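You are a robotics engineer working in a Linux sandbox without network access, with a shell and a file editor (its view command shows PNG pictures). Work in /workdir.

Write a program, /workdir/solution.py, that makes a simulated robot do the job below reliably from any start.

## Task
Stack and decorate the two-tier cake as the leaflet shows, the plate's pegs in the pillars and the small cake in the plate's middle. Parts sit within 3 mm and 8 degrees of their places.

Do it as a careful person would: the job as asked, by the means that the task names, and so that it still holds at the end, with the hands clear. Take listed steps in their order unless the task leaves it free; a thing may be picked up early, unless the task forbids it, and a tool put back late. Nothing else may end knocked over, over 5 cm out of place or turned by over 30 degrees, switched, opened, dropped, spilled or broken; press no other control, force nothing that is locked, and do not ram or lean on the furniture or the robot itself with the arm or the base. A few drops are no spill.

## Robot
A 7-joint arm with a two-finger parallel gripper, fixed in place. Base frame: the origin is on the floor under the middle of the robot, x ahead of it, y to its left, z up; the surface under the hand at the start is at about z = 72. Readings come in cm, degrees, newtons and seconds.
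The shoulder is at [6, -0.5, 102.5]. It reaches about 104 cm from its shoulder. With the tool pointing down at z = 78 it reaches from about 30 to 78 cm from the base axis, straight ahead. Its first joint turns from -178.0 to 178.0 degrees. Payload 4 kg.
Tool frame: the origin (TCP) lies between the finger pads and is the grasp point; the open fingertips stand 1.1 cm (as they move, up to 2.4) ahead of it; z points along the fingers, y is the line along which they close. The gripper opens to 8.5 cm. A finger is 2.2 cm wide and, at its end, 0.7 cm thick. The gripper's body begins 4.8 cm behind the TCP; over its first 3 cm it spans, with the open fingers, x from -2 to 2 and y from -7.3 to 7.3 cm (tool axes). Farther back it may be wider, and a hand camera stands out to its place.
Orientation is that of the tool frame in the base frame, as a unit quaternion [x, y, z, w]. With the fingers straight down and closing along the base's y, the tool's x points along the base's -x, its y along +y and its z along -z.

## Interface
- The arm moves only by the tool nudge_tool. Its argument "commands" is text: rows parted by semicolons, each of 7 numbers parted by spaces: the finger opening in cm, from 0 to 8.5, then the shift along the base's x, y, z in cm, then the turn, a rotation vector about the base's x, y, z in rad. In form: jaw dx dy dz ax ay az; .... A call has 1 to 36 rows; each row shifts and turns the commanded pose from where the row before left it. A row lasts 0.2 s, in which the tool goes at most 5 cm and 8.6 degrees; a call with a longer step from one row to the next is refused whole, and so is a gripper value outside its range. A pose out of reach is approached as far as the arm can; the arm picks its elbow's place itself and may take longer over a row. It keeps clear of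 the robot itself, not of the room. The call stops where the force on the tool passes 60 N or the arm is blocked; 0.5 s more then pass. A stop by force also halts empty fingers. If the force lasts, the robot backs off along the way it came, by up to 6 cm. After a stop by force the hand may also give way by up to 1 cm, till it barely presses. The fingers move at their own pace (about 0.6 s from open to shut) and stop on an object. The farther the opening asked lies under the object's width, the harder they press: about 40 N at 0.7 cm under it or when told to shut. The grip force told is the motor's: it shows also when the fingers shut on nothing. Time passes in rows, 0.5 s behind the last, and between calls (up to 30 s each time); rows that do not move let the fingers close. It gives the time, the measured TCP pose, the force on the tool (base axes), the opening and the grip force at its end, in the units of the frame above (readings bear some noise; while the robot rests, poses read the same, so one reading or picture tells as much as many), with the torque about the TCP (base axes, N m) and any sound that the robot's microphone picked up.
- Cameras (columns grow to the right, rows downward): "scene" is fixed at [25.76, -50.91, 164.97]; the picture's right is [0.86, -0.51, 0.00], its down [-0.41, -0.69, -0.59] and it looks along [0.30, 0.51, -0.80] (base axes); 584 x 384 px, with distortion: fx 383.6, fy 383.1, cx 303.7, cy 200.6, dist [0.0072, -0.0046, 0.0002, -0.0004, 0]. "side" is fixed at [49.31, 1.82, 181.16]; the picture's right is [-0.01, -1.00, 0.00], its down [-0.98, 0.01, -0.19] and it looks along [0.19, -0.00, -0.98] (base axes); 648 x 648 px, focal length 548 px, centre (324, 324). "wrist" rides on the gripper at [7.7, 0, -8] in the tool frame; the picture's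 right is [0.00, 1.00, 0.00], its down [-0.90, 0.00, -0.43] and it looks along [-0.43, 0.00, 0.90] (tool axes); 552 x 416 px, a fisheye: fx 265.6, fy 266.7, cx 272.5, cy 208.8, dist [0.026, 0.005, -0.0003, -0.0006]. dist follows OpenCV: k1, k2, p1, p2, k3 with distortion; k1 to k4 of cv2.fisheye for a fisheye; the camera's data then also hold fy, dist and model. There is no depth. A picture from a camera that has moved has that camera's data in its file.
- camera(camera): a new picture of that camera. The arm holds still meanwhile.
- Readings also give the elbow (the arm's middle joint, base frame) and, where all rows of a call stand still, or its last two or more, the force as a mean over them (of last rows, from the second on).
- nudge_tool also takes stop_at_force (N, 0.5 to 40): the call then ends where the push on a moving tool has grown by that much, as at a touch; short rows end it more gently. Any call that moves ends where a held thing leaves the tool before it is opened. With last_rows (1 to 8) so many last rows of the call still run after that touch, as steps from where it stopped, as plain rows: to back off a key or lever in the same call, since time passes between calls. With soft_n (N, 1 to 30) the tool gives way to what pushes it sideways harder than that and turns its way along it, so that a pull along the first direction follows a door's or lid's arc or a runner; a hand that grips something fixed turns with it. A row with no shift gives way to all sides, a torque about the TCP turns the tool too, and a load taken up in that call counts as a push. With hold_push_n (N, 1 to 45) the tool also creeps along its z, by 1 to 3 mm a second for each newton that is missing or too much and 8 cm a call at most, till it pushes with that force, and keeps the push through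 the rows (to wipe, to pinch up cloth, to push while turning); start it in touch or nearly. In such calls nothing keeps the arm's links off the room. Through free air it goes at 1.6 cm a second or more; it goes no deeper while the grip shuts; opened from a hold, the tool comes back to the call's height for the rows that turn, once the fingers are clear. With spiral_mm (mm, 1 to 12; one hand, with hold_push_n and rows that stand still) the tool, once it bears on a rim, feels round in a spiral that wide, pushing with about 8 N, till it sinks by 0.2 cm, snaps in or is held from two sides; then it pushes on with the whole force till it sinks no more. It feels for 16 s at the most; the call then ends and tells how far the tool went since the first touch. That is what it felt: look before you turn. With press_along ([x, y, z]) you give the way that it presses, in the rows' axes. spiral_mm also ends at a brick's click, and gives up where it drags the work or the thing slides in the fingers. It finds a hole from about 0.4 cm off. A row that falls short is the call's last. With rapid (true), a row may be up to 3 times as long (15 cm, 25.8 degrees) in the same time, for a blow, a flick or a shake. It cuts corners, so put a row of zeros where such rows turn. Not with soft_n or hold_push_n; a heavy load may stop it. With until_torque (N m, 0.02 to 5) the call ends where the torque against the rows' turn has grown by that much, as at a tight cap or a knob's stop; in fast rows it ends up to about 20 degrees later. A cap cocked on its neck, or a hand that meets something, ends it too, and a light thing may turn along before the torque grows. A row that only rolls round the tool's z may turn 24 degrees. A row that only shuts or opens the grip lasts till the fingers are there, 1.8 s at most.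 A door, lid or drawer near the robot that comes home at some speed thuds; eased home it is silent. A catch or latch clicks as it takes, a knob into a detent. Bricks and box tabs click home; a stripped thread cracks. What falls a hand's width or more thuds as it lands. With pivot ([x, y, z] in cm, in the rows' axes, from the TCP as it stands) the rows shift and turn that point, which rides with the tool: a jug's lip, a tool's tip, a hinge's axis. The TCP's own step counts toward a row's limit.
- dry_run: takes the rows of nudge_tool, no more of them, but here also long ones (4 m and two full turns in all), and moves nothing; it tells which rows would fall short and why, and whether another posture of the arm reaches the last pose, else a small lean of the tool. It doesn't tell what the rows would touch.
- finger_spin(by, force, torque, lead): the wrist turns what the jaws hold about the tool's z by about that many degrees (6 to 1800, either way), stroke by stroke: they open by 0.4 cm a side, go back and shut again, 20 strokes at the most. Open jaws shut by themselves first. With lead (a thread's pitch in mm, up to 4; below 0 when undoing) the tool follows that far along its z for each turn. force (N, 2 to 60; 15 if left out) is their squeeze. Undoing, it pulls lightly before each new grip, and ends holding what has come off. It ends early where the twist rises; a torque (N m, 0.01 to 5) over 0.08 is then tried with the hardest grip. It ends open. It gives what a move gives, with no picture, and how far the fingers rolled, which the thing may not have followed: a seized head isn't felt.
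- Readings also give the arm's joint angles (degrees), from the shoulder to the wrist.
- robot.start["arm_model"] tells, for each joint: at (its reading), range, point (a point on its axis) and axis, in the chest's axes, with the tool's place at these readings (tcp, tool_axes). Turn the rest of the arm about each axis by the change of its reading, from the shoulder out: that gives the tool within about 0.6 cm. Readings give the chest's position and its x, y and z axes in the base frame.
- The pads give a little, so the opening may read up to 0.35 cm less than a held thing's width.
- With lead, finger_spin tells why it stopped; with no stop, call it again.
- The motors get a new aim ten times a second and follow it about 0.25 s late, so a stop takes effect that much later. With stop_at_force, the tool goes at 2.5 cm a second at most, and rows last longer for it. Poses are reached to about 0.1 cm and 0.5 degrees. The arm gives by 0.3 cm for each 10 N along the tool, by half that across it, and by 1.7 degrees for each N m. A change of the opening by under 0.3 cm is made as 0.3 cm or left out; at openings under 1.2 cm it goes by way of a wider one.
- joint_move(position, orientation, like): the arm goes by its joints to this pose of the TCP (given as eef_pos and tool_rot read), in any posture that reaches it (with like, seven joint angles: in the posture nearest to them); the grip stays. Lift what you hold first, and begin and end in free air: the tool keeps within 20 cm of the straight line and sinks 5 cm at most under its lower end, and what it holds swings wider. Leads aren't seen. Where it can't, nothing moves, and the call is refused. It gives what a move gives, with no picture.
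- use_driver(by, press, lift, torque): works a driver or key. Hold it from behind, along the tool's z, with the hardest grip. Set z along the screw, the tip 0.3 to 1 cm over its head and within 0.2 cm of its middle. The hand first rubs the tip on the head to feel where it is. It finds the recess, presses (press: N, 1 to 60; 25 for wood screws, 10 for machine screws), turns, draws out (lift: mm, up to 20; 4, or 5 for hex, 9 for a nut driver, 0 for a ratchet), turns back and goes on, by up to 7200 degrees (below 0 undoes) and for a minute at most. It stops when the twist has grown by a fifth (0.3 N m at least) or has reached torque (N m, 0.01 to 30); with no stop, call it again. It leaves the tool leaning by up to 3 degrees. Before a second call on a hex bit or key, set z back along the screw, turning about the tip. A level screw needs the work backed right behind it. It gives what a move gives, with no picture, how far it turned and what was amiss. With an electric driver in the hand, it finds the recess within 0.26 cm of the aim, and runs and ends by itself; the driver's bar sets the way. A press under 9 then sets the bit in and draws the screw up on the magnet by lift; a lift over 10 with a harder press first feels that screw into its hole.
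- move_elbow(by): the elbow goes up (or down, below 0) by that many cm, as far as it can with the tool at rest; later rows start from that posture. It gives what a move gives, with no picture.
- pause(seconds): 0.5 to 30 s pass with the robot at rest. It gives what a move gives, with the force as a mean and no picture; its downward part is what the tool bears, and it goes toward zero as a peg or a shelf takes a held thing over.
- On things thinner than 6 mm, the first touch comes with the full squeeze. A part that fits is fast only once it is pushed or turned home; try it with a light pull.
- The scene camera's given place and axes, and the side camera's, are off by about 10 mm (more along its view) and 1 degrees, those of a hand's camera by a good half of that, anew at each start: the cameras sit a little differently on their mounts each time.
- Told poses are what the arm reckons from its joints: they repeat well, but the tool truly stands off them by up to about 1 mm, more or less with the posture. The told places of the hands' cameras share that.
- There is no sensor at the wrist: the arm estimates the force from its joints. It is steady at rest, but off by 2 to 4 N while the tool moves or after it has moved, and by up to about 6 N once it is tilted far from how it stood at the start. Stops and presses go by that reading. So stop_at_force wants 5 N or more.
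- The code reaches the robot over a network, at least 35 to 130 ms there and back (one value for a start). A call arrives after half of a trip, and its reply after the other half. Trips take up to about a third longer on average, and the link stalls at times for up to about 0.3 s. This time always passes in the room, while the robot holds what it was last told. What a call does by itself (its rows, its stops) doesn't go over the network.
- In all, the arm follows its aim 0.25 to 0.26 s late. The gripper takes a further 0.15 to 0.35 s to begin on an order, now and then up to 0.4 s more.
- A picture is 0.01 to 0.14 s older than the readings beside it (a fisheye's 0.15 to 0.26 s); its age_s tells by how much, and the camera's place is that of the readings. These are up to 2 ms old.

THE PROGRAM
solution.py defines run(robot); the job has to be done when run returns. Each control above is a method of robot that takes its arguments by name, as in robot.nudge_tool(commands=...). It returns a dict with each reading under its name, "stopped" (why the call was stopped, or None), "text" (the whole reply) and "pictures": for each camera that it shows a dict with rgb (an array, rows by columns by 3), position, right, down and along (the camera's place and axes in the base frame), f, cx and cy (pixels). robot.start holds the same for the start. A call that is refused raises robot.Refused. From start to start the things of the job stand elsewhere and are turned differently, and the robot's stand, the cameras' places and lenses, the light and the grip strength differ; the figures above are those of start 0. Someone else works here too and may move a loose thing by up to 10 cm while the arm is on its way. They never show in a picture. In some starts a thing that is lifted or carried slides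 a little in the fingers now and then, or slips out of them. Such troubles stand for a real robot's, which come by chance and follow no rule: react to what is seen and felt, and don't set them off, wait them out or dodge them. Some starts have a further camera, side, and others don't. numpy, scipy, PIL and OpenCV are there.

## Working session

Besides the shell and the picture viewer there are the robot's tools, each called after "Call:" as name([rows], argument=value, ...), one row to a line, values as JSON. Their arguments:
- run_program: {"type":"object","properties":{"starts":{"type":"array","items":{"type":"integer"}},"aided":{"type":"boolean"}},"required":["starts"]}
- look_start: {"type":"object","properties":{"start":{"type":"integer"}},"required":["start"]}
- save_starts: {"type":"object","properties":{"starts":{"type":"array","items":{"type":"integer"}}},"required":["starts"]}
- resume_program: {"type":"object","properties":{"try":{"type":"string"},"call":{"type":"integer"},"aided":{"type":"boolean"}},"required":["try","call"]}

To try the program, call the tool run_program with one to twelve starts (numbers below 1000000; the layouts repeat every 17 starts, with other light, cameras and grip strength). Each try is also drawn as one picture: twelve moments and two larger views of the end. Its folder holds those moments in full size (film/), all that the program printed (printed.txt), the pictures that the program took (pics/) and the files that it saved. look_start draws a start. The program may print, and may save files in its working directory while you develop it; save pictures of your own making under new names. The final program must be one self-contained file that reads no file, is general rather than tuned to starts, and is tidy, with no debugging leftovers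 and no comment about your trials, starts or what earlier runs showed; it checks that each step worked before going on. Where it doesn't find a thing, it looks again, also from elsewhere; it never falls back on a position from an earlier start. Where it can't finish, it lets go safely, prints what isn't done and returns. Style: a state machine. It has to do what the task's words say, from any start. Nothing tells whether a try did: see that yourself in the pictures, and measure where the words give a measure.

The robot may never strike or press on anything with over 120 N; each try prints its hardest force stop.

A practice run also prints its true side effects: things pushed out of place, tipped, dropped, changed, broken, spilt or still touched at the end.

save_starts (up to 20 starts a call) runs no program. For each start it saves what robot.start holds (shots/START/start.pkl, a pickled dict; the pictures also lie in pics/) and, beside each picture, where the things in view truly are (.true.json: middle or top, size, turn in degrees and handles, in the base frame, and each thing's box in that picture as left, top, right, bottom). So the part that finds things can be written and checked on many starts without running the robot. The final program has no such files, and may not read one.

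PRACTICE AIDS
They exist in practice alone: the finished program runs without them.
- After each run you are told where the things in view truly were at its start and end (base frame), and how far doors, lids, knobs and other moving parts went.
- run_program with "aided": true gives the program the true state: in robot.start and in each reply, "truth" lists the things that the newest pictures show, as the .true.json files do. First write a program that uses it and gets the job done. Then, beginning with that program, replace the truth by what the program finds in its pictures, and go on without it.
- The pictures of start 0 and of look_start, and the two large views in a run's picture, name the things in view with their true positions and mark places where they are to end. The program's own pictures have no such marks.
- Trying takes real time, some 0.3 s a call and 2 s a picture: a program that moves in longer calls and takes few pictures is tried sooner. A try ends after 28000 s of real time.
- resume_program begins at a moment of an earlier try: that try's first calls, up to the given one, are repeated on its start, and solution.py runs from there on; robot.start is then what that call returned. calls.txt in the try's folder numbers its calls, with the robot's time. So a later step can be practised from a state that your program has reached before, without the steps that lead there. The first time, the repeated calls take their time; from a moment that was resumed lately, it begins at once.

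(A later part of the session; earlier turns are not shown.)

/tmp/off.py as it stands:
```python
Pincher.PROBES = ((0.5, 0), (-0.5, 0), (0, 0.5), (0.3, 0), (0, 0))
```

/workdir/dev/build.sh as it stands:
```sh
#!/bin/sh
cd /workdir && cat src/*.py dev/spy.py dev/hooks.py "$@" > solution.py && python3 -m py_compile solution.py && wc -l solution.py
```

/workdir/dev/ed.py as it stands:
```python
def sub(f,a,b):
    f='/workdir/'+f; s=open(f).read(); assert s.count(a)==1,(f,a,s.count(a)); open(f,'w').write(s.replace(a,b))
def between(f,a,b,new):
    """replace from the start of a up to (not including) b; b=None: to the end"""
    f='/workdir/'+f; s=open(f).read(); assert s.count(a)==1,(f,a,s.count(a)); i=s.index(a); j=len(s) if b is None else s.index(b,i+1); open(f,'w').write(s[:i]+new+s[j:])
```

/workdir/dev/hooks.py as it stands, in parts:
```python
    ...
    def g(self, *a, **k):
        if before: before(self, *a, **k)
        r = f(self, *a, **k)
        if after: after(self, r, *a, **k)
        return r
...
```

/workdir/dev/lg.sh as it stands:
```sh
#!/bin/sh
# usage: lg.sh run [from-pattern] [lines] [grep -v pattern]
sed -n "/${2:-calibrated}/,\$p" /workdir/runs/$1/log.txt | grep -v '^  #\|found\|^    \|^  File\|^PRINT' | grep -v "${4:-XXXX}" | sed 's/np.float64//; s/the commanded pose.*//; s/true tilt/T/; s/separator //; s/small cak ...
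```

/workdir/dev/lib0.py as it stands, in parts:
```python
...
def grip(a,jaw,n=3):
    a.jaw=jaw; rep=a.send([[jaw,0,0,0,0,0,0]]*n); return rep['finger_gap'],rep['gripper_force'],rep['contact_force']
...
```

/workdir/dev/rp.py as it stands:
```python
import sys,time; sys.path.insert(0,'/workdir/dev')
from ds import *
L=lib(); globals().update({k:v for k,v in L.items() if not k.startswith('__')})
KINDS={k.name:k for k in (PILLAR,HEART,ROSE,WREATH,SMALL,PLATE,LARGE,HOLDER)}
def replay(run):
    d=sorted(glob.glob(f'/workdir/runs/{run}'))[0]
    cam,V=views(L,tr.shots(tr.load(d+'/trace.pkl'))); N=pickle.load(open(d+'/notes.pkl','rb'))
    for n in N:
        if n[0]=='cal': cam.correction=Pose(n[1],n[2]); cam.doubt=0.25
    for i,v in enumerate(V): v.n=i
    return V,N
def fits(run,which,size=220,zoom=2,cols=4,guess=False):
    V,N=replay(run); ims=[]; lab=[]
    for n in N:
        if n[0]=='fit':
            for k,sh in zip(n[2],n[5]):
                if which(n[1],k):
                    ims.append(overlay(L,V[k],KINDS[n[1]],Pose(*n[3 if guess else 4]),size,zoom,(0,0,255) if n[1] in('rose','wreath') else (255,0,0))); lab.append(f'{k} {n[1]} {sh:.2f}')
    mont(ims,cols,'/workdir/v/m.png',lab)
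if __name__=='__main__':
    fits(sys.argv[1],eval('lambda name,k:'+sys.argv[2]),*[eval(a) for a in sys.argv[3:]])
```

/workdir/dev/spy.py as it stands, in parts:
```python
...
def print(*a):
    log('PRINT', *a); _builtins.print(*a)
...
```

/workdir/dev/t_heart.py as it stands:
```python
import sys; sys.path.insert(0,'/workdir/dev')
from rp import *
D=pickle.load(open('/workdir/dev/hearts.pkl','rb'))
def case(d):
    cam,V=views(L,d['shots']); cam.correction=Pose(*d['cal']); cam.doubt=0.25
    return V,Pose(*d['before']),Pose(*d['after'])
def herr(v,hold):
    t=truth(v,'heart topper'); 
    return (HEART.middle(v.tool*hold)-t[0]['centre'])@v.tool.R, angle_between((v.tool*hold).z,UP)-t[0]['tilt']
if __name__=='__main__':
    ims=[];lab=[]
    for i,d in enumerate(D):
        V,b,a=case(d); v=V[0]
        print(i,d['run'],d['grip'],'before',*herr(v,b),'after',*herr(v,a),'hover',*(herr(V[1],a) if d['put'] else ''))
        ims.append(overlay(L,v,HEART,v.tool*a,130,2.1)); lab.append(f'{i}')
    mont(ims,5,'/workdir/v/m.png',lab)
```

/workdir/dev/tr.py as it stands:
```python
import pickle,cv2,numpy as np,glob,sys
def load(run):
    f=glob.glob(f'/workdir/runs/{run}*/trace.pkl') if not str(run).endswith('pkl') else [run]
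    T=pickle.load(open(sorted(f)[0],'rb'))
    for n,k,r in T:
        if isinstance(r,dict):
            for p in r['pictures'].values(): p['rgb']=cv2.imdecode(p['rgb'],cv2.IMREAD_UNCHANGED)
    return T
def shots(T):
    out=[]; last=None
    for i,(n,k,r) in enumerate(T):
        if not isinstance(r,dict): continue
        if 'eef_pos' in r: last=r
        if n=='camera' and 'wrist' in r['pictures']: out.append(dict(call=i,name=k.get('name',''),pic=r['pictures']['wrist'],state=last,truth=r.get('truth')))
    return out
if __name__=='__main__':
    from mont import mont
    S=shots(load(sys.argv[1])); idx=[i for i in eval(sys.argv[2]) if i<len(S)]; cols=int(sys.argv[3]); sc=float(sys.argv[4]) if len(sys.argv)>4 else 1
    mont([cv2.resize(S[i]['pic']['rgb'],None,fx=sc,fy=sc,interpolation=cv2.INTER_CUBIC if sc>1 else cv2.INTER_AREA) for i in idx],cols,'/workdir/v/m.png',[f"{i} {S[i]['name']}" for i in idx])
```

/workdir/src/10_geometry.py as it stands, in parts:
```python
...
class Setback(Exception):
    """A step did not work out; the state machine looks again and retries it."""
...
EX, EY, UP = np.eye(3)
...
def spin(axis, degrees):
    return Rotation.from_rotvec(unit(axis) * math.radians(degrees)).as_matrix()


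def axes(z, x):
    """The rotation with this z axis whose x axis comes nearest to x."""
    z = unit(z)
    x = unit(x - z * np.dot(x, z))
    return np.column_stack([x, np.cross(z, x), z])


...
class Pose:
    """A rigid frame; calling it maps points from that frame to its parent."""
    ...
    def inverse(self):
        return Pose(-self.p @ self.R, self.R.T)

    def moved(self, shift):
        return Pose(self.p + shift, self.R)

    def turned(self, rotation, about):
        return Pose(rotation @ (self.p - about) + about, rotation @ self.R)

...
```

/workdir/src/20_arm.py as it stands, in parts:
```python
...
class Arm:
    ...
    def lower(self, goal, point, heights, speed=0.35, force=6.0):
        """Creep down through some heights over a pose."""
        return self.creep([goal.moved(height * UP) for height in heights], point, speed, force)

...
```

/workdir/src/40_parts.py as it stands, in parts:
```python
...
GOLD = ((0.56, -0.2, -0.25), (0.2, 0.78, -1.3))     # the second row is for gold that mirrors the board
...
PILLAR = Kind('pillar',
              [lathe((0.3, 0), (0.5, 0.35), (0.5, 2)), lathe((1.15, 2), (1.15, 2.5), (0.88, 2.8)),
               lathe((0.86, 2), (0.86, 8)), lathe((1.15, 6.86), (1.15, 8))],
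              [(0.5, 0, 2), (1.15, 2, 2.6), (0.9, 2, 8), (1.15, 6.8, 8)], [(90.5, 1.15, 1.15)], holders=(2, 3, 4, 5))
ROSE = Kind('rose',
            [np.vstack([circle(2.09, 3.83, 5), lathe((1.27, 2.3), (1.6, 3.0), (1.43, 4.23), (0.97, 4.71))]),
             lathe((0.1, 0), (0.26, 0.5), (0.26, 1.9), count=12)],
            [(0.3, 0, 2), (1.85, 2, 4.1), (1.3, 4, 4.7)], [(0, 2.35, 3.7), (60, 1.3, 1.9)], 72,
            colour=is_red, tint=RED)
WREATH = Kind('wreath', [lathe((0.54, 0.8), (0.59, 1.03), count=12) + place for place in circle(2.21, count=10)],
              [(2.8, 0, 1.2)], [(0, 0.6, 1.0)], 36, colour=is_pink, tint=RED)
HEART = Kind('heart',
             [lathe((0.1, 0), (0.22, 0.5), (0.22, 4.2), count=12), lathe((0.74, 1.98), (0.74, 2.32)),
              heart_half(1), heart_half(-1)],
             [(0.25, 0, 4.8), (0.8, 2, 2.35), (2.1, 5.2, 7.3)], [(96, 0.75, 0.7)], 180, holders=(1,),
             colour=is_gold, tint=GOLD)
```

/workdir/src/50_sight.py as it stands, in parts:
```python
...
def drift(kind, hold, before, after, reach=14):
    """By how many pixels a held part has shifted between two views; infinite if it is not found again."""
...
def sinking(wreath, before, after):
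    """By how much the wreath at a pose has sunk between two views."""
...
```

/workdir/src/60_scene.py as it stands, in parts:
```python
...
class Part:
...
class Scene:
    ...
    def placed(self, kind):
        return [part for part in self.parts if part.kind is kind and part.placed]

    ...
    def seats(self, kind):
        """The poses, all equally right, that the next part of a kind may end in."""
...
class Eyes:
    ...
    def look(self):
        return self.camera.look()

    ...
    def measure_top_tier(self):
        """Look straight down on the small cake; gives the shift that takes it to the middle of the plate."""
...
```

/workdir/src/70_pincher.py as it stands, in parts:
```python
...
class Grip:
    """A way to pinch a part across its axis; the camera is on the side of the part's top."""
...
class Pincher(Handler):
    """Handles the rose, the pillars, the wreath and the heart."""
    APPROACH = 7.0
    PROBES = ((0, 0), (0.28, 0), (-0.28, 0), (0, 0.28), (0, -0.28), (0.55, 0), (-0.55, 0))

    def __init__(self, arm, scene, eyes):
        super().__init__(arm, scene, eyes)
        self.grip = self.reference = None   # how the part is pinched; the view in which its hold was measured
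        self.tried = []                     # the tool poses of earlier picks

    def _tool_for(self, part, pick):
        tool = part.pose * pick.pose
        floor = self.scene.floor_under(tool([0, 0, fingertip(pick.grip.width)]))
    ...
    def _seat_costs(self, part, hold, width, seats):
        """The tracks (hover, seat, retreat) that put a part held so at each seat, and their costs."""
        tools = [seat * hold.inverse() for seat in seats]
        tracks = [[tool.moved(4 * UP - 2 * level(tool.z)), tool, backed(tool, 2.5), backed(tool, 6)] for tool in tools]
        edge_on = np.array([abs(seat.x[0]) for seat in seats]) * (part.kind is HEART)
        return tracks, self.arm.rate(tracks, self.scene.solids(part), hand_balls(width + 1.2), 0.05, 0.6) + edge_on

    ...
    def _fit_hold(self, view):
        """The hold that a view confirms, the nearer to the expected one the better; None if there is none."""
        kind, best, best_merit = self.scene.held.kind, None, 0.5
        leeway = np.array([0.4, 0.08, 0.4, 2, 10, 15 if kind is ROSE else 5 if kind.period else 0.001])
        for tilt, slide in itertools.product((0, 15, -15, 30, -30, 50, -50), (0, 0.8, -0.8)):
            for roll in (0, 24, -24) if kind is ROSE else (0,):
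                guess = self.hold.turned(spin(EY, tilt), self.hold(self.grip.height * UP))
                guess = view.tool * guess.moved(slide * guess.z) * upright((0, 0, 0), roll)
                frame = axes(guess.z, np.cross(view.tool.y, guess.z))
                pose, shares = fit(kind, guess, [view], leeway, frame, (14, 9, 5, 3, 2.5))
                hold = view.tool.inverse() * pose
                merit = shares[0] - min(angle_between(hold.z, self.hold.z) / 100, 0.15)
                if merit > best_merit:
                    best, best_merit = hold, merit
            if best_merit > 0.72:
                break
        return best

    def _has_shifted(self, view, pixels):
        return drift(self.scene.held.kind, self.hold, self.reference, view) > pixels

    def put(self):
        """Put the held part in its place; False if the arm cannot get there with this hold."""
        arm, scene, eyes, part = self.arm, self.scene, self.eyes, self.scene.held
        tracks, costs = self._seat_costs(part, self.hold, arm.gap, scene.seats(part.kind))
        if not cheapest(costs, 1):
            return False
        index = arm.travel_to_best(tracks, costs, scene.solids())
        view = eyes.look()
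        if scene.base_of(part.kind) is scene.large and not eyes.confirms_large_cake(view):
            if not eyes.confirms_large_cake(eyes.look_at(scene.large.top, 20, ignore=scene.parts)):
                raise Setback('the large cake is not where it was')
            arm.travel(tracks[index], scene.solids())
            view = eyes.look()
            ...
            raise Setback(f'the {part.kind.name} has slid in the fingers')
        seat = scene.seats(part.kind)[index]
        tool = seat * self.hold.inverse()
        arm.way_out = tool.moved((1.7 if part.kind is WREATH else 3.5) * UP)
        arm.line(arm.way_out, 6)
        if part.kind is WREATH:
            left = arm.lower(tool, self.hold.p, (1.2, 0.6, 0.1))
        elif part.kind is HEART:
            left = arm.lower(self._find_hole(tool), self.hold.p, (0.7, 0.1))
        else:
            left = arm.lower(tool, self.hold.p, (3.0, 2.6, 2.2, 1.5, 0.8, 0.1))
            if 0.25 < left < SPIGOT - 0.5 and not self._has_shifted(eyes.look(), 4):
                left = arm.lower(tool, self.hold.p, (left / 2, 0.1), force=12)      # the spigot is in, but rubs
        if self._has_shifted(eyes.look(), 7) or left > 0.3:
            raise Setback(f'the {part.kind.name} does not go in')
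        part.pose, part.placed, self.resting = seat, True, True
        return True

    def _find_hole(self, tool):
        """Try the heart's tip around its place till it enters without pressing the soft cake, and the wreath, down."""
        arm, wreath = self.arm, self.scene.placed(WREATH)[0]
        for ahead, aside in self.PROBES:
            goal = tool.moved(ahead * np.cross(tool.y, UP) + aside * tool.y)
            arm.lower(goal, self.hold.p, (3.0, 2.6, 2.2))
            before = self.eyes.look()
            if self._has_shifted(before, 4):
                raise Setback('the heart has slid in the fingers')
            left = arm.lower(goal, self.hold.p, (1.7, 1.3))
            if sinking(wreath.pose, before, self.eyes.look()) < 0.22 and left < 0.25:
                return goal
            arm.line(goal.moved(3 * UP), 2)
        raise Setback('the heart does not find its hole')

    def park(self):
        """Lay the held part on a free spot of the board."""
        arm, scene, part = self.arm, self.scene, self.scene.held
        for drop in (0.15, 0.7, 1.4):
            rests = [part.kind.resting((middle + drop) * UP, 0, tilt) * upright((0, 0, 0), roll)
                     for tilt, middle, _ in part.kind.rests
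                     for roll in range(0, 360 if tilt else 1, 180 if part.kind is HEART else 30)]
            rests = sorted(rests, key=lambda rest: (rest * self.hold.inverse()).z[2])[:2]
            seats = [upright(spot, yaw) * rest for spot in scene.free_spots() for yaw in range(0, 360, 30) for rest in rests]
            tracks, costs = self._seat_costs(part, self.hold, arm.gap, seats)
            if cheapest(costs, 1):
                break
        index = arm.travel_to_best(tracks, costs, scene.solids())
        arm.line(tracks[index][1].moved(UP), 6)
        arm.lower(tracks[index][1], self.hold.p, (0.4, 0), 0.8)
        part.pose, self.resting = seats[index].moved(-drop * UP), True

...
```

```bash
cd /workdir && sh dev/lg.sh 037_start7 "take heart" 90 "^  #|fit heart pics .[0-9]*,|found|fit pil|NOT flat" | cut -c1-210
```

```text
== take heart [66.63 -14.41 73.83] call 2 pic 0
fit heart pics [0, 1] shares [0.97 0.97] moved [-0.04 0.01 -0.17] turn 5.6 at [66.59 -14.41 73.66] tilt 96 err [-0.01 -0.11 -0.04] T 96 yaw 37.0
plan heart [66.57 -14.41 73.75] True (6.25, -6, 5.0, (4.21))
fit heart pics [0, 1, 2] shares [0.97 0.98 0.93] moved [0.01 0.01 -0.05] turn 1.8 at [66.58 -14.4 73.7] tilt 96 err [-0.02 -0.1 -0.] T 96 yaw 37.0
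creep left 0.15 (2,-5,-1) (-11,-13,2) (0,-10,11) [-1.9 -2.5 4.7] None
pinch True 4.14 28.1 [68.29 -16.35 75.45] [0.4 0.1 3.2] True
hold heart [-2.59 0.19 1.7] z [0.99 0. 0.11] x [0.01 -1. -0.] at [66.58 -14.4 73.75] tilt 96 err [-0.02 -0.1 0.05] T 96 yaw 37.0 my yaw 36.7
== measure heart [66.58 -14.4 73.75] call 29 pic 3
fit heart pics [3] shares [0.97] moved [0. 0. -0.] turn 0.0 at [61.9 -24.46 80.02] tilt 95 err [-0.1 -0.06 0.12] T 96 yaw 37.0
hold heart [-2.63 0.04 1.68] z [1. 0.01 0.09] x [0.01 -1. -0.01] at [61.9 -24.46 80.02] tilt 95 err [-0.1 -0.06 0.12] T 96 yaw 37.0 my yaw 36.3
== put heart [66.58 -14.4 73.75] call 33 pic 4
drift 1.0
creep left 0.05 (-1,0,-6) (3,1,3) (0,5,-1) [-1.7 -0.9 -0.4] None
drift 0.0
creep left 0.49 (10,3,8) [-1.9 -0.3 0.3] stopped in row 8: the force on
sinking 0.20 [('sugar', [59.9, 1.3, 92.8]), ('heart', [60.4, 1.6, 95.9])]
creep left 0.11 (-4,-8,0) (2,-4,3) (8,7,-3) [-3.2 1. 0.2] None
drift 0.0
creep left 0.09 (2,-3,-1) (2,-4,8) [-0.9 -0.4 3.2] None
sinking 0.60 [('sugar', [59.9, 1.2, 92.4]), ('heart', [60.3, 0.6, 95.5])]
creep left 0.07 (7,-1,-1) (-3,3,-9) (5,0,5) [-1.4 -0.8 -0.3] None
drift 0.0
creep left 0.05 (-3,-3,8) (-3,0,5) [-1.3 1.1 3.3] None
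sinking -0.00 [('sugar', [59.9, 1.2, 93.1]), ('heart', [59.8, 1.1, 95.4])]
creep left 0.62 (-9,5,-4) (-6,1,62) [-1.3 0.7 2.1] stopped in row 7: the force on
drift 0.0
in hand at [59.39 1.3 94.89] tilt 0 err [-0.41 0.1 -0.01] T 6 yaw -2.0 seat [59.93 1.23 90.51]
SETBACK the heart does not go in
== recover heart [66.58 -14.4 73.75] call 73 pic 12
== measure heart [66.58 -14.4 73.75] call 75 pic 12
SETBACK the heart is not seen between the fingers
== recover heart [66.58 -14.4 73.75] call 82 pic 13
== measure heart [66.58 -14.4 73.75] call 84 pic 13
SETBACK the heart is not seen between the fingers
== recover heart [66.58 -14.4 73.75] call 88 pic 14
== measure heart [66.58 -14.4 73.75] call 90 pic 14
SETBACK the heart is not seen between the fingers
== recover heart [66.58 -14.4 73.75] call 94 pic 15
== park heart [66.58 -14.4 73.75] call 96 pic 15
creep left 0.05 (-1,6,-3) (2,-3,3) [0. -0.4 0.9] None
== release heart [55.66 28.35 73.75] call 101 pic 15
== survey heart [55.66 28.35 73.75] call 105 pic 15
fit large cake pics [17, 18, 15, 16] shares [0.87 0.49 0.5 0.48] moved [0.05 -0.02 0.13] turn 0.1 at [59.88 1.25 76.98] tilt 0 err [-0.12 -0.05 0.18] T 0 yaw -91.0
== choose at 954
== take heart [55.63 28.79 73.76] call 131 pic 21
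fit heart pics [21, 22] shares [0.99 0.92] moved [-0.02 -0.01 -0.07] turn 2.3 at [55.61 28.78 73.69] tilt 95 err [-0.09 -0.12 -0.01] T 96 yaw 80.0
plan heart [55.62 28.77 73.75] True (6.25, 5, 5.7, (2.83))
fit heart pics [21, 22, 23] shares [0.99 0.89 0.99] moved [-0.01 0.02 -0.06] turn 3.1 at [55.61 28.79 73.69] tilt 95 err [-0.09 -0.11 -0.01] T 96 yaw 80.0
creep left 0.06 (-3,3,-6) (0,1,5) (2,4,-4) [0. -0.4 2.4] None
pinch True 4.14 28.8 [58.05 28.39 75.5] [0.1 -0.4 2.4] True
hold heart [-2.08 0.02 2.19] z [1. 0.01 -0.09] x [0.01 -1. -0.] at [55.62 28.78 73.75] tilt 96 err [-0.08 -0.12 0.05] T 96 yaw 80.0 my yaw 80.0
== measure heart [55.62 28.78 73.75] call 154 pic 24
fit heart pics [24] shares [0.99] moved [0. 0. -0.] turn 0.0 at [63.5 27.75 79.9] tilt 96 err [-0.1 -0.05 0.] T 96 yaw 80.0
hold heart [-2.15 0.02 2.32] z [1. 0.01 -0.09] x [0.01 -1. 0.] at [63.5 27.75 79.9] tilt 96 err [-0.1 -0.05 0.] T 96 yaw 80.0 my yaw 79.6
== put heart [55.62 28.78 73.75] call 158 pic 25
drift 0.0
creep left 0.14 (12,9,3) (0,-1,8) (-10,0,-10) [-3.8 -1.7 4.6] None
drift 0.0
creep left 0.10 (-3,-1,2) (-4,-6,7) [-3.4 -1.9 7.2] None
sinking 0.45 [('sugar', [60.1, 1.2, 92.6]), ('heart', [59.9, 0.7, 95.7])]
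creep left 0.05 (7,-4,1) (-1,7,2) (3,-4,0) [-2.4 -1.2 4.2] None
drift 0.0
creep left 0.04 (5,4,0) (0,0,4) [-3.5 -2.2 7.2] None
sinking 0.50 [('sugar', [60.1, 1.2, 92.6]), ('heart', [59.9, 1.8, 95.7])]
creep left 0.07 (0,2,-5) (2,5,4) (-3,-6,-2) [-2.9 -2.5 5.1] None
drift 0.0
creep left 0.05 (-2,1,5) (2,-2,-4) [-5.6 -2.1 5.5] None
sinking 0.10 [('sugar', [60.3, 1.2, 93.1]), ('heart', [60.4, 1.3, 95.6])]
creep left 0.08 (2,-2,-2) (2,-2,-8) [-3.5 -1.3 5.] None
drift 0.0
in hand at [60.45 1.22 94.21] tilt 0 err [0.05 0.02 -0.19] T 1 yaw 179.0 seat [59.93 1.23 90.51]
== release heart [59.93 1.23 94.16] call 199 pic 33
== check heart [59.93 1.23 94.16] call 203 pic 33
fit heart pics [33, 34] shares [0.54 0.66] moved [0.44 -0.13 -0.15] turn 1.7 at [60.37 1.1 94.01] tilt 1 err [-0.03 -0.1 -0.19] T 0 yaw 179.0
== choose at 1036
== centre heart [60.37 1.1 94.16] call 213 pic 35
fit plate pics [35] shares [1.] moved [0.14 -0.05 0.01] turn 0.0 at [60.03 1.17 86.47] tilt 0 err [0.03 -0.13 0.07] T 0 yaw -91.0
fit wreath pics [35] shares [0.82] moved [0.18 -0.08 -0.07] turn 0.1 at [60.28 1.1 93.05] tilt 0 err [-0.02 -0.1 -0.05] T 0 yaw 101.0
top tier miss [-0.22 0.06] at [60.25 1.11 89.86] tilt 0 err [-0.15 -0.09 0.06] T 0 yaw -1.0 [array([0.03, -0.01])]
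push to [59.98 1.19 87.21] 164
creep left 0.03 (12,-3,1) (0,2,-2) [1.7 -0.8 -1.2] None
fit plate pics [36] shares [1.] moved [-0.19 0.01 0.] turn 0.0 at [59.84 1.18 86.47] tilt 0 err [-0.06 -0.12 0.07] T 0 yaw -91.0
fit wreath pics [36] shares [0.92] moved [-0.03 -0.04 -0.05] turn 0.5 at [59.8 1.15 93.06] tilt 0 err [-0. -0.15 -0.04] T 0 yaw 102.0
top tier miss [0.07 0.02] at [59.77 1.16 89.86] tilt 0 err [-0.13 -0.14 0.06] T 0 yaw 0.0 [array([0.03, -0.01])]
== choose at 1056
== finish heart [60.21 1.03 94.16] call 233 pic 37
u 9.568264001000001 calls 238 pics 38
```

```bash
cd /workdir && python3 dev/tr.py 037_start7 "[9,10,11,12]" 2 1
```

```text
(no output)
```

View /workdir/v/m.png

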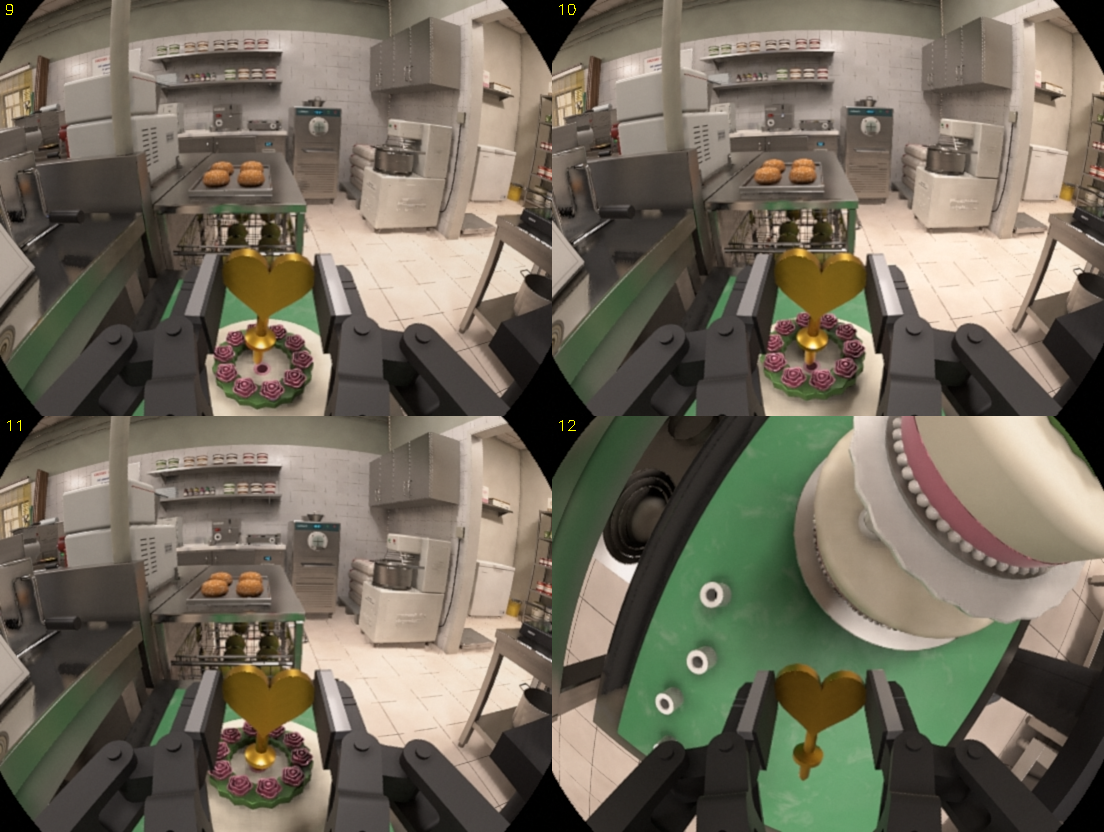

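```bash
cd /workdir && python3 - <<'E'
import sys; sys.path.insert(0,'dev')
from ed import *
sub('src/40_parts.py',"             colour=is_gold, tint=GOLD)\n","             colour=is_gold, tint=GOLD)\nSTEM = replace(HEART, pieces=HEART.pieces[:2])\n")
between('src/70_pincher.py',"        leeway = np.array([0.4, 0.08","                frame = axes(guess.z",'''        leeway = np.array({ROSE: [0.4, 0.08, 0.4, 2, 10, 15], WREATH: [0.4, 0.08, 0.4, 2, 10, 5],
                           HEART: [0.4, 0.2, 0.4, 5, 10, 5], PILLAR: [0.4, 0.08, 0.4, 2, 10, 0.001]}[kind])
        twists = {ROSE: [spin(UP, 24), spin(UP, -24)], HEART: [spin(EY, 10), spin(EY, -10)]}.get(kind, [])
        pinched = self.grip.height * UP
        for tilt, slide in itertools.product((0, 15, -15, 30, -30, 50, -50), (0, 0.8, -0.8)):
            for twist in (np.eye(3), *twists):
                guess = self.hold.turned(spin(EY, tilt), self.hold(pinched))
                guess = view.tool * guess.moved(slide * guess.z) * Pose().turned(twist, pinched)
''')
sub('src/70_pincher.py',"        return drift(self.scene.held.kind, self.hold, self.reference, view) > pixels","        kind = self.scene.held.kind\n        return drift(STEM if kind is HEART else kind, self.hold, self.reference, view) > pixels")
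E
sh dev/build.sh; cat > /tmp/a.py <<'E'
import sys; sys.path.insert(0,'/workdir/dev')
from t_heart import *
class S_: pass
E=[]
for i,d in enumerate(D):
    if i in (10,21): continue
    V,b,a=case(d); v=V[0]
    p=Pincher(None,S_(),None); p.scene.held=Part(HEART,Pose()); p.hold=b; p.grip=Grip(d['grip'][0],d['grip'][1],4.2)
    h=p._fit_hold(v); e,t=herr(v,h); E.append([*e,t])
    if d['put'] and d['grip'][0]>3: print(i,d['run'],d['grip'],['%.1f'%drift(STEM,h,v,w) for w in V[1:]],end=' | ')
E=np.array(E); print('\n',E.mean(0),E.std(0),np.abs(E).max(0))
V,N=replay('037_start7')
for ref,rng in ((3,range(4,12)),(24,range(25,33))):
    h=V[ref].tool.inverse()*Pose(*[n for n in N if n[0]=='fit' and n[2]==[ref]][0][4])
    print(['%.1f'%drift(STEM,h,V[ref],V[k]) for k in rng])
    if ref==3:
        p.hold=h; p.grip=Grip(6.25,-6,4.2); g=p._fit_hold(V[12]); print(g and (g.z,*herr(V[12],g)))
E
python3 /tmp/a.py
```

```text
2338 solution.py
0 030_start14 (6.25, 50) ['1.4', '2.2'] | 1 030_start14 (6.25, 50) ['1.0', '1.0'] | 3 032_start4 (6.25, 5) ['0.0', '14.3'] | 4 033_start4 (6.25, 5) ['0.0', '14.6'] | 6 034_start1 (6.25, -6) ['0.0', '0.0'] | 7 034_start2 (6.25, 5) ['0.0', '1.0'] | 9 034_start3 (6.25, -6) ['1.0', '0.0'] | 11 034_start5 (6.25, 15) ['0.0', '1.0'] | 13 034_start6 (6.25, -6) ['1.0', '0.0'] | 14 036_start10 (6.25, 5) ['0.0', '1.0'] | 16 036_start11 (6.25, -6) ['0.0', '0.0'] | 17 036_start7 (6.25, 5) ['1.0', '16.6'] | 18 036_start7 (6.25, -6) ['0.0', '0.0'] | 19 036_start7 (6.25, 5) ['0.0', '1.0'] | 20 036_start7 (6.25, 50) ['7.0', '1.0'] | 22 036_start8 (6.25, 5) ['10.0', '8.6'] | 23 036_start9 (6.25, -6) ['0.0', '8.6'] | 
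 [-0.04  0.02 -0.03  0.38] [0.06 0.05 0.08 1.33] [0.17 0.16 0.23 5.71]
['inf', '13.0', '15.0', 'inf', 'inf', 'inf', 'inf', '17.8']
(array([0.97, 0.18, 0.13]), array([-0.08,  0.13,  0.09]), 0.9559135986504117)
['14.1', '13.5', '19.8', '14.1', '10.8', '9.2', '12.8', '11.7']
```

```bash
cd /workdir && python3 - <<'E'
import sys; sys.path.insert(0,'dev')
from ed import *
sub('src/40_parts.py',"STEM = replace(HEART, pieces=HEART.pieces[:2])\n","")
sub('src/70_pincher.py',"        kind = self.scene.held.kind\n        return drift(STEM if kind is HEART else kind, self.hold, self.reference, view) > pixels","        return drift(self.scene.held.kind, self.hold, self.reference, view) > pixels")
between('src/70_pincher.py',"    def _find_hole(self, tool):","    def park(self)",'''    def _enter_hole(self, tool):
        """Put the heart's tip a little way in; a tip that misses presses the soft cake, and the wreath on it, down."""
        arm = self.arm
        goal = tool.moved(self.PROBES[self.probes % len(self.PROBES)] * np.cross(tool.y, UP))
        self.probes += 1
        arm.lower(goal, self.hold.p, (3.0, 2.6, 2.2))
        before = self.eyes.look()
        left = arm.lower(goal, self.hold.p, (1.7, 1.35))
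        if sinking(self.scene.placed(WREATH)[0].pose, before, self.eyes.look()) > 0.22 or left > 0.25:
            raise Setback('the heart misses its hole')
        return goal

''')
sub('src/70_pincher.py',"self._find_hole(tool)","self._enter_hole(tool)")
sub('src/70_pincher.py',"    PROBES = ((0, 0), (0.28, 0), (-0.28, 0), (0, 0.28), (0, -0.28), (0.55, 0), (-0.55, 0))\n","    PROBES = (0, 0, 0.25, -0.25, 0, 0.45, -0.45)    # how far ahead of its place the heart is tried, one after the other\n")
sub('src/70_pincher.py',"        self.tried = []                     # the tool poses of earlier picks\n","        self.tried = []                     # the tool poses of earlier picks\n        self.probes = 0                     # how often the heart has been tried on the cake\n")
sub('src/70_pincher.py',"""        tracks, costs = self._seat_costs(part, self.hold, arm.gap, scene.seats(part.kind))
        if not cheapest""","""        if part.kind is HEART and self.probes:
            eyes.measure_top_tier()
        tracks, costs = self._seat_costs(part, self.hold, arm.gap, scene.seats(part.kind))
        if not cheapest""")
E
echo "Pincher.PROBES = (0.55, -0.5, 0, 0)" > /tmp/off.py
echo "_resume('036_start7', 824)" > /tmp/res_args.py && sh dev/build.sh dev/resume.py /tmp/res_args.py /tmp/off.py
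```

```text
2357 solution.py
```

Call:
resume_program(try="036_start7", call=824, aided=true)

```text
start 7: the program ran to its end; ended at 1575 s after 288 calls; force stops 0; side effects: none; picture: runs/038_start7/film.png
truly, at the start (base frame, cm): large iced cake middle [59.8, 1.4, 76.8], turned -91.0 degrees; cake pillar middle [67.8, 22.7, 74.1], turned 5.0 degrees; cake pillar middle [63.5, 26.4, 74.1], turned -2.0 degrees; cake pillar middle [62.7, 33.8, 74.1], turned -55.0 degrees; cake pillar middle [69.3, 30.8, 74.1], turned 55.0 degrees; sugar rose middle [55.7, -34.4, 75.3], turned 80.0 degrees; separator plate middle [49.4, 26.7, 73.7], turned -75.0 degrees; small iced cake middle [52.9, -16.6, 75.6], turned 3.0 degrees; sugar wreath middle [70.0, -29.3, 73.6], turned 87.0 degrees; heart topper middle [66.6, -14.4, 73.7], turned 37.0 degrees; green prep board middle [61.3, 1.4, 73.6], turned -91.0 degrees
truly, at the end (base frame, cm): large iced cake middle [59.9, 1.3, 76.8], turned -91.0 degrees; cake pillar middle [56.6, 4.8, 82.7], turned 67.0 degrees; cake pillar middle [63.3, -2.1, 82.7], turned 88.0 degrees; cake pillar middle [56.5, -2.0, 82.7], turned 155.0 degrees; separator plate middle [59.9, 1.3, 86.4], turned -91.0 degrees; small iced cake middle [59.9, 1.3, 89.8], turned 0.0 degrees; sugar wreath middle [59.8, 1.3, 93.1], turned 101.0 degrees; heart topper middle [59.9, 1.3, 94.2], turned 179.0 degrees; green prep board middle [61.4, 1.4, 73.6], turned -91.0 degrees
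truly, parts that move: pasta roller crank turns from 0 (shut) to 360 (open) degrees: -0 at the start, -0 to -0 on the way, -0 at the end; cooking apple basket slides from 0 (shut) to 250 (open) mm: 0 at the start, 0 to 0 on the way, 0 at the end
Setback: the fingers met something beside the heart.
Setback: the heart misses its hole.
Setback: the heart misses its hole.
Setback: the heart misses its hole.
The cake is stacked and decorated.
```

```bash
cd /workdir && sh dev/lg.sh 038_start7 "put heart" 70 "^  #|fit heart|found|fit pil|NOT flat|fit plate|fit wreath" | cut -c1-190; sh dev/build.sh
```

```text
== put heart [66.59 -14.41 73.75] call 78 pic 13
== park heart [66.59 -14.41 73.75] call 78 pic 13
creep left 0.08 (2,5,-3) (-4,-5,4) [-0.3 -0.7 1.9] None
== release heart [58.6 22.31 73.75] call 85 pic 13
== survey heart [58.6 22.31 73.75] call 89 pic 13
fit large cake pics [15, 16, 18, 17] shares [0.94 0.59 0.54 0.49] moved [-0.01 0.05 -0.08] turn 0.1 at [59.82 1.32 76.77] tilt 0 err [-0.08 0.02 -0.03] T 0 yaw -91.0
== choose at 940
== centre heart [58.6 22.31 73.75] call 117 pic 19
fit plate pics [19] shares [1.] moved [-0.01 0.01 -0.03] turn 0.0 at [59.88 1.23 86.43] tilt 0 err [-0.02 -0.07 0.03] T 0 yaw -91.0
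fit wreath pics [19] shares [0.97] moved [-0.12 -0.06 -0.08] turn 0.0 at [59.83 1.17 93.03] tilt 0 err [-0.07 -0.13 -0.07] T 0 yaw 101.0
top tier miss [-0.05 -0.02] at [59.92 1.26 89.86] tilt 0 err [-0.08 -0.14 0.06] T 0 yaw 0.0 [array([-0.09, -0.08])]
== choose at 946
== take heart [58.65 22.3 73.76] call 123 pic 20
fit heart pics [20, 21] shares [0.98 0.96] moved [0.04 -0.01 -0.04] turn 3.9 at [58.69 22.28 73.72] tilt 95 err [-0.01 -0.12 0.02] T 96 yaw 90.0
plan heart [58.7 22.29 73.75] True (6.25, 5, 5.7, (2.76))
fit heart pics [20, 21, 22] shares [1. 0.98 0.95] moved [-0.01 0.01 -0.] turn 2.9 at [58.69 22.3 73.75] tilt 95 err [-0.01 -0.1 0.05] T 96 yaw 90.0
creep left 0.04 (-2,-3,-4) (3,1,4) (2,4,1) [-0.5 -0.6 2.5] None
pinch True 4.14 28.3 [61.15 22.33 75.55] [-0.5 -0.6 2.5] True
hold heart [-2.08 0.02 2.23] z [1. 0. -0.09] x [0. -1. -0.] at [58.69 22.3 73.75] tilt 96 err [-0.01 -0.1 0.05] T 96 yaw 90.0 my yaw 90.1
== measure heart [58.69 22.3 73.75] call 146 pic 23
fit heart pics [23] shares [1.] moved [-0. -0. -0.] turn 0.0 at [63.34 21.37 79.9] tilt 95 err [-0.06 -0.13 -0.] T 95 yaw 90.0
hold heart [-2.14 0.06 2.35] z [1. 0.01 -0.09] x [0.01 -1. 0.01] at [63.34 21.37 79.9] tilt 95 err [-0.06 -0.13 -0.] T 95 yaw 90.0 my yaw 89.8
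== put heart [58.69 22.3 73.75] call 150 pic 24
drift 0.0
creep left 0.04 (7,-9,-6) (8,2,-5) (0,3,-3) [-2.1 -2.7 4.8] None
creep left 0.38 (-1,3,3) [-3.8 -3.2 5.1] stopped in row 7: the force on
sinking 0.20 [('sugar', [59.9, 1.3, 92.9]), ('heart', [59.6, 0.8, 96.0])]
SETBACK the heart misses its hole
== recover heart [58.69 22.3 73.75] call 166 pic 27
== measure heart [58.69 22.3 73.75] call 168 pic 27
fit heart pics [27] shares [1.] moved [-0. 0. -0.] turn 0.0 at [51.49 -14. 84.95] tilt 66 err [-0.11 -0.2 -0.15] T 65 yaw 145.0
hold heart [-2.32 -0.2 2.43] z [0.99 0.09 -0.07] x [0.09 -1. -0.01] at [51.49 -14. 84.95] tilt 66 err [-0.11 -0.2 -0.15] T 65 yaw 145.0 my yaw 145.1
== put heart [58.69 22.3 73.75] call 175 pic 28
fit plate pics [28] shares [1.] moved [-0.01 0.01 -0.01] turn 0.0 at [59.87 1.24 86.45] tilt 0 err [-0.03 -0.06 0.05] T 0 yaw -91.0
fit wreath pics [28] shares [0.96] moved [0.04 0.02 -0.06] turn 0.1 at [59.86 1.2 93.05] tilt 0 err [-0.04 -0.1 -0.05] T 0 yaw 101.0
top tier miss [-0.08 -0.03] at [59.95 1.27 89.86] tilt 0 err [-0.05 -0.13 0.06] T 0 yaw 0.0 [array([-0.09, -0.07])]
drift 0.0
creep left 0.08 (0,-6,6) (4,-7,-7) (7,-4,1) [-3.9 -1.6 4.5] None
creep left 0.04 (-3,-1,-3) (-3,-2,2) [-2.6 -1.4 5.5] None
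sinking 0.35 [('sugar', [59.9, 1.4, 92.8]), ('heart', [59.7, 1.8, 95.8])]
SETBACK the heart misses its hole
== recover heart [58.69 22.3 73.75] call 198 pic 32
== measure heart [58.69 22.3 73.75] call 200 pic 32
fit heart pics [32] shares [0.99] moved [-0. 0. -0.] turn 0.0 at [51.78 -13.94 85.03] tilt 66 err [-0.12 -0.14 -0.17] T 65 yaw 141.0
hold heart [-2.28 -0.45 2.44] z [0.98 0.18 -0.08] x [0.18 -0.98 -0.01] at [51.78 -13.94 85.03] tilt 66 err [-0.12 -0.14 -0.17] T 65 yaw 141.0 my yaw 140.6
== put heart [58.69 22.3 73.75] call 207 pic 33
fit plate pics [33] shares [1.] moved [-0.01 -0.01 -0.] turn 0.0 at [59.86 1.23 86.46] tilt 0 err [-0.04 -0.07 0.06] T 0 yaw -91.0
fit wreath pics [33] shares [0.97] moved [-0.01 0.04 -0.07] turn 0.1 at [59.83 1.23 93.05] tilt 0 err [-0.07 -0.17 -0.05] T 0 yaw 101.0
top tier miss [-0.08 -0.03] at [59.94 1.27 89.86] tilt 0 err [-0.06 -0.13 0.06] T 0 yaw 0.0 [array([-0.1 , -0.03])]
drift 1.0
creep left 0.05 (0,4,-3) (-2,-10,-5) (-2,2,4) [-3.6 -3. 4.9] None
creep left 0.09 (-5,4,-1) (8,-3,5) [-3.3 -2.8 5.5] None
sinking 0.45 [('sugar', [59.9, 1.4, 92.6]), ('heart', [59.8, 1.3, 95.7])]
SETBACK the heart misses its hole
== recover heart [58.69 22.3 73.75] call 230 pic 37
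== measure heart [58.69 22.3 73.75] call 232 pic 37
fit heart pics [37] shares [0.98] moved [0. -0. -0.] turn 0.0 at [55.89 -14.3 84.95] tilt 66 err [-0.11 -0.2 -0.15] T 66 yaw 135.0
hold heart [-2.42 -0.69 2.48] z [0.96 0.28 -0.08] x [0.28 -0.96 -0.03] at [55.89 -14.3 84.95] tilt 66 err [-0.11 -0.2 -0.15] T 66 yaw 135.0 my yaw 135.2
== put heart [58.69 22.3 73.75] call 239 pic 38
fit plate pics [38] shares [1.] moved [0. -0.01 -0.01] turn 0.0 at [59.86 1.23 86.46] tilt 0 err [-0.04 -0.07 0.06] T 0 yaw -91.0
fit wreath pics [38] shares [0.99] moved [0. 0.02 -0.06] turn 0.0 at [59.84 1.25 93.05] tilt 0 err [-0.06 -0.15 -0.05] T 0 yaw 101.0
top tier miss [-0.08 -0.04] at [59.93 1.27 89.86] tilt 0 err [-0.07 -0.13 0.06] T 0 yaw 0.0 [array([-0.1 , -0.02])]
drift 0.0
creep left 0.09 (6,-3,-2) (-3,-3,2) (-1,-4,-8) [-4.3 -2.7 4.6] None
creep left 0.07 (-2,4,7) (2,6,2) [-3.4 -3.3 4.9] None
sinking -0.00 [('sugar', [59.8, 1.4, 93.1]), ('heart', [59.9, 1.4, 95.8])]
creep left 0.09 (-1,-4,-10) (-1,-6,6) [-4. -3.1 5.4] None
drift 0.0
in hand at [59.94 1.23 94.33] tilt 0 err [0.04 0.03 -0.27] T 1 yaw 179.0 seat [59.93 1.27 90.51]
== release heart [59.93 1.27 94.16] call 266 pic 43
2336 solution.py
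```

```bash
cd /workdir && sh dev/build.sh && grep -c "PROBES = (0.55" solution.py
```

```text
2336 solution.py
0
```

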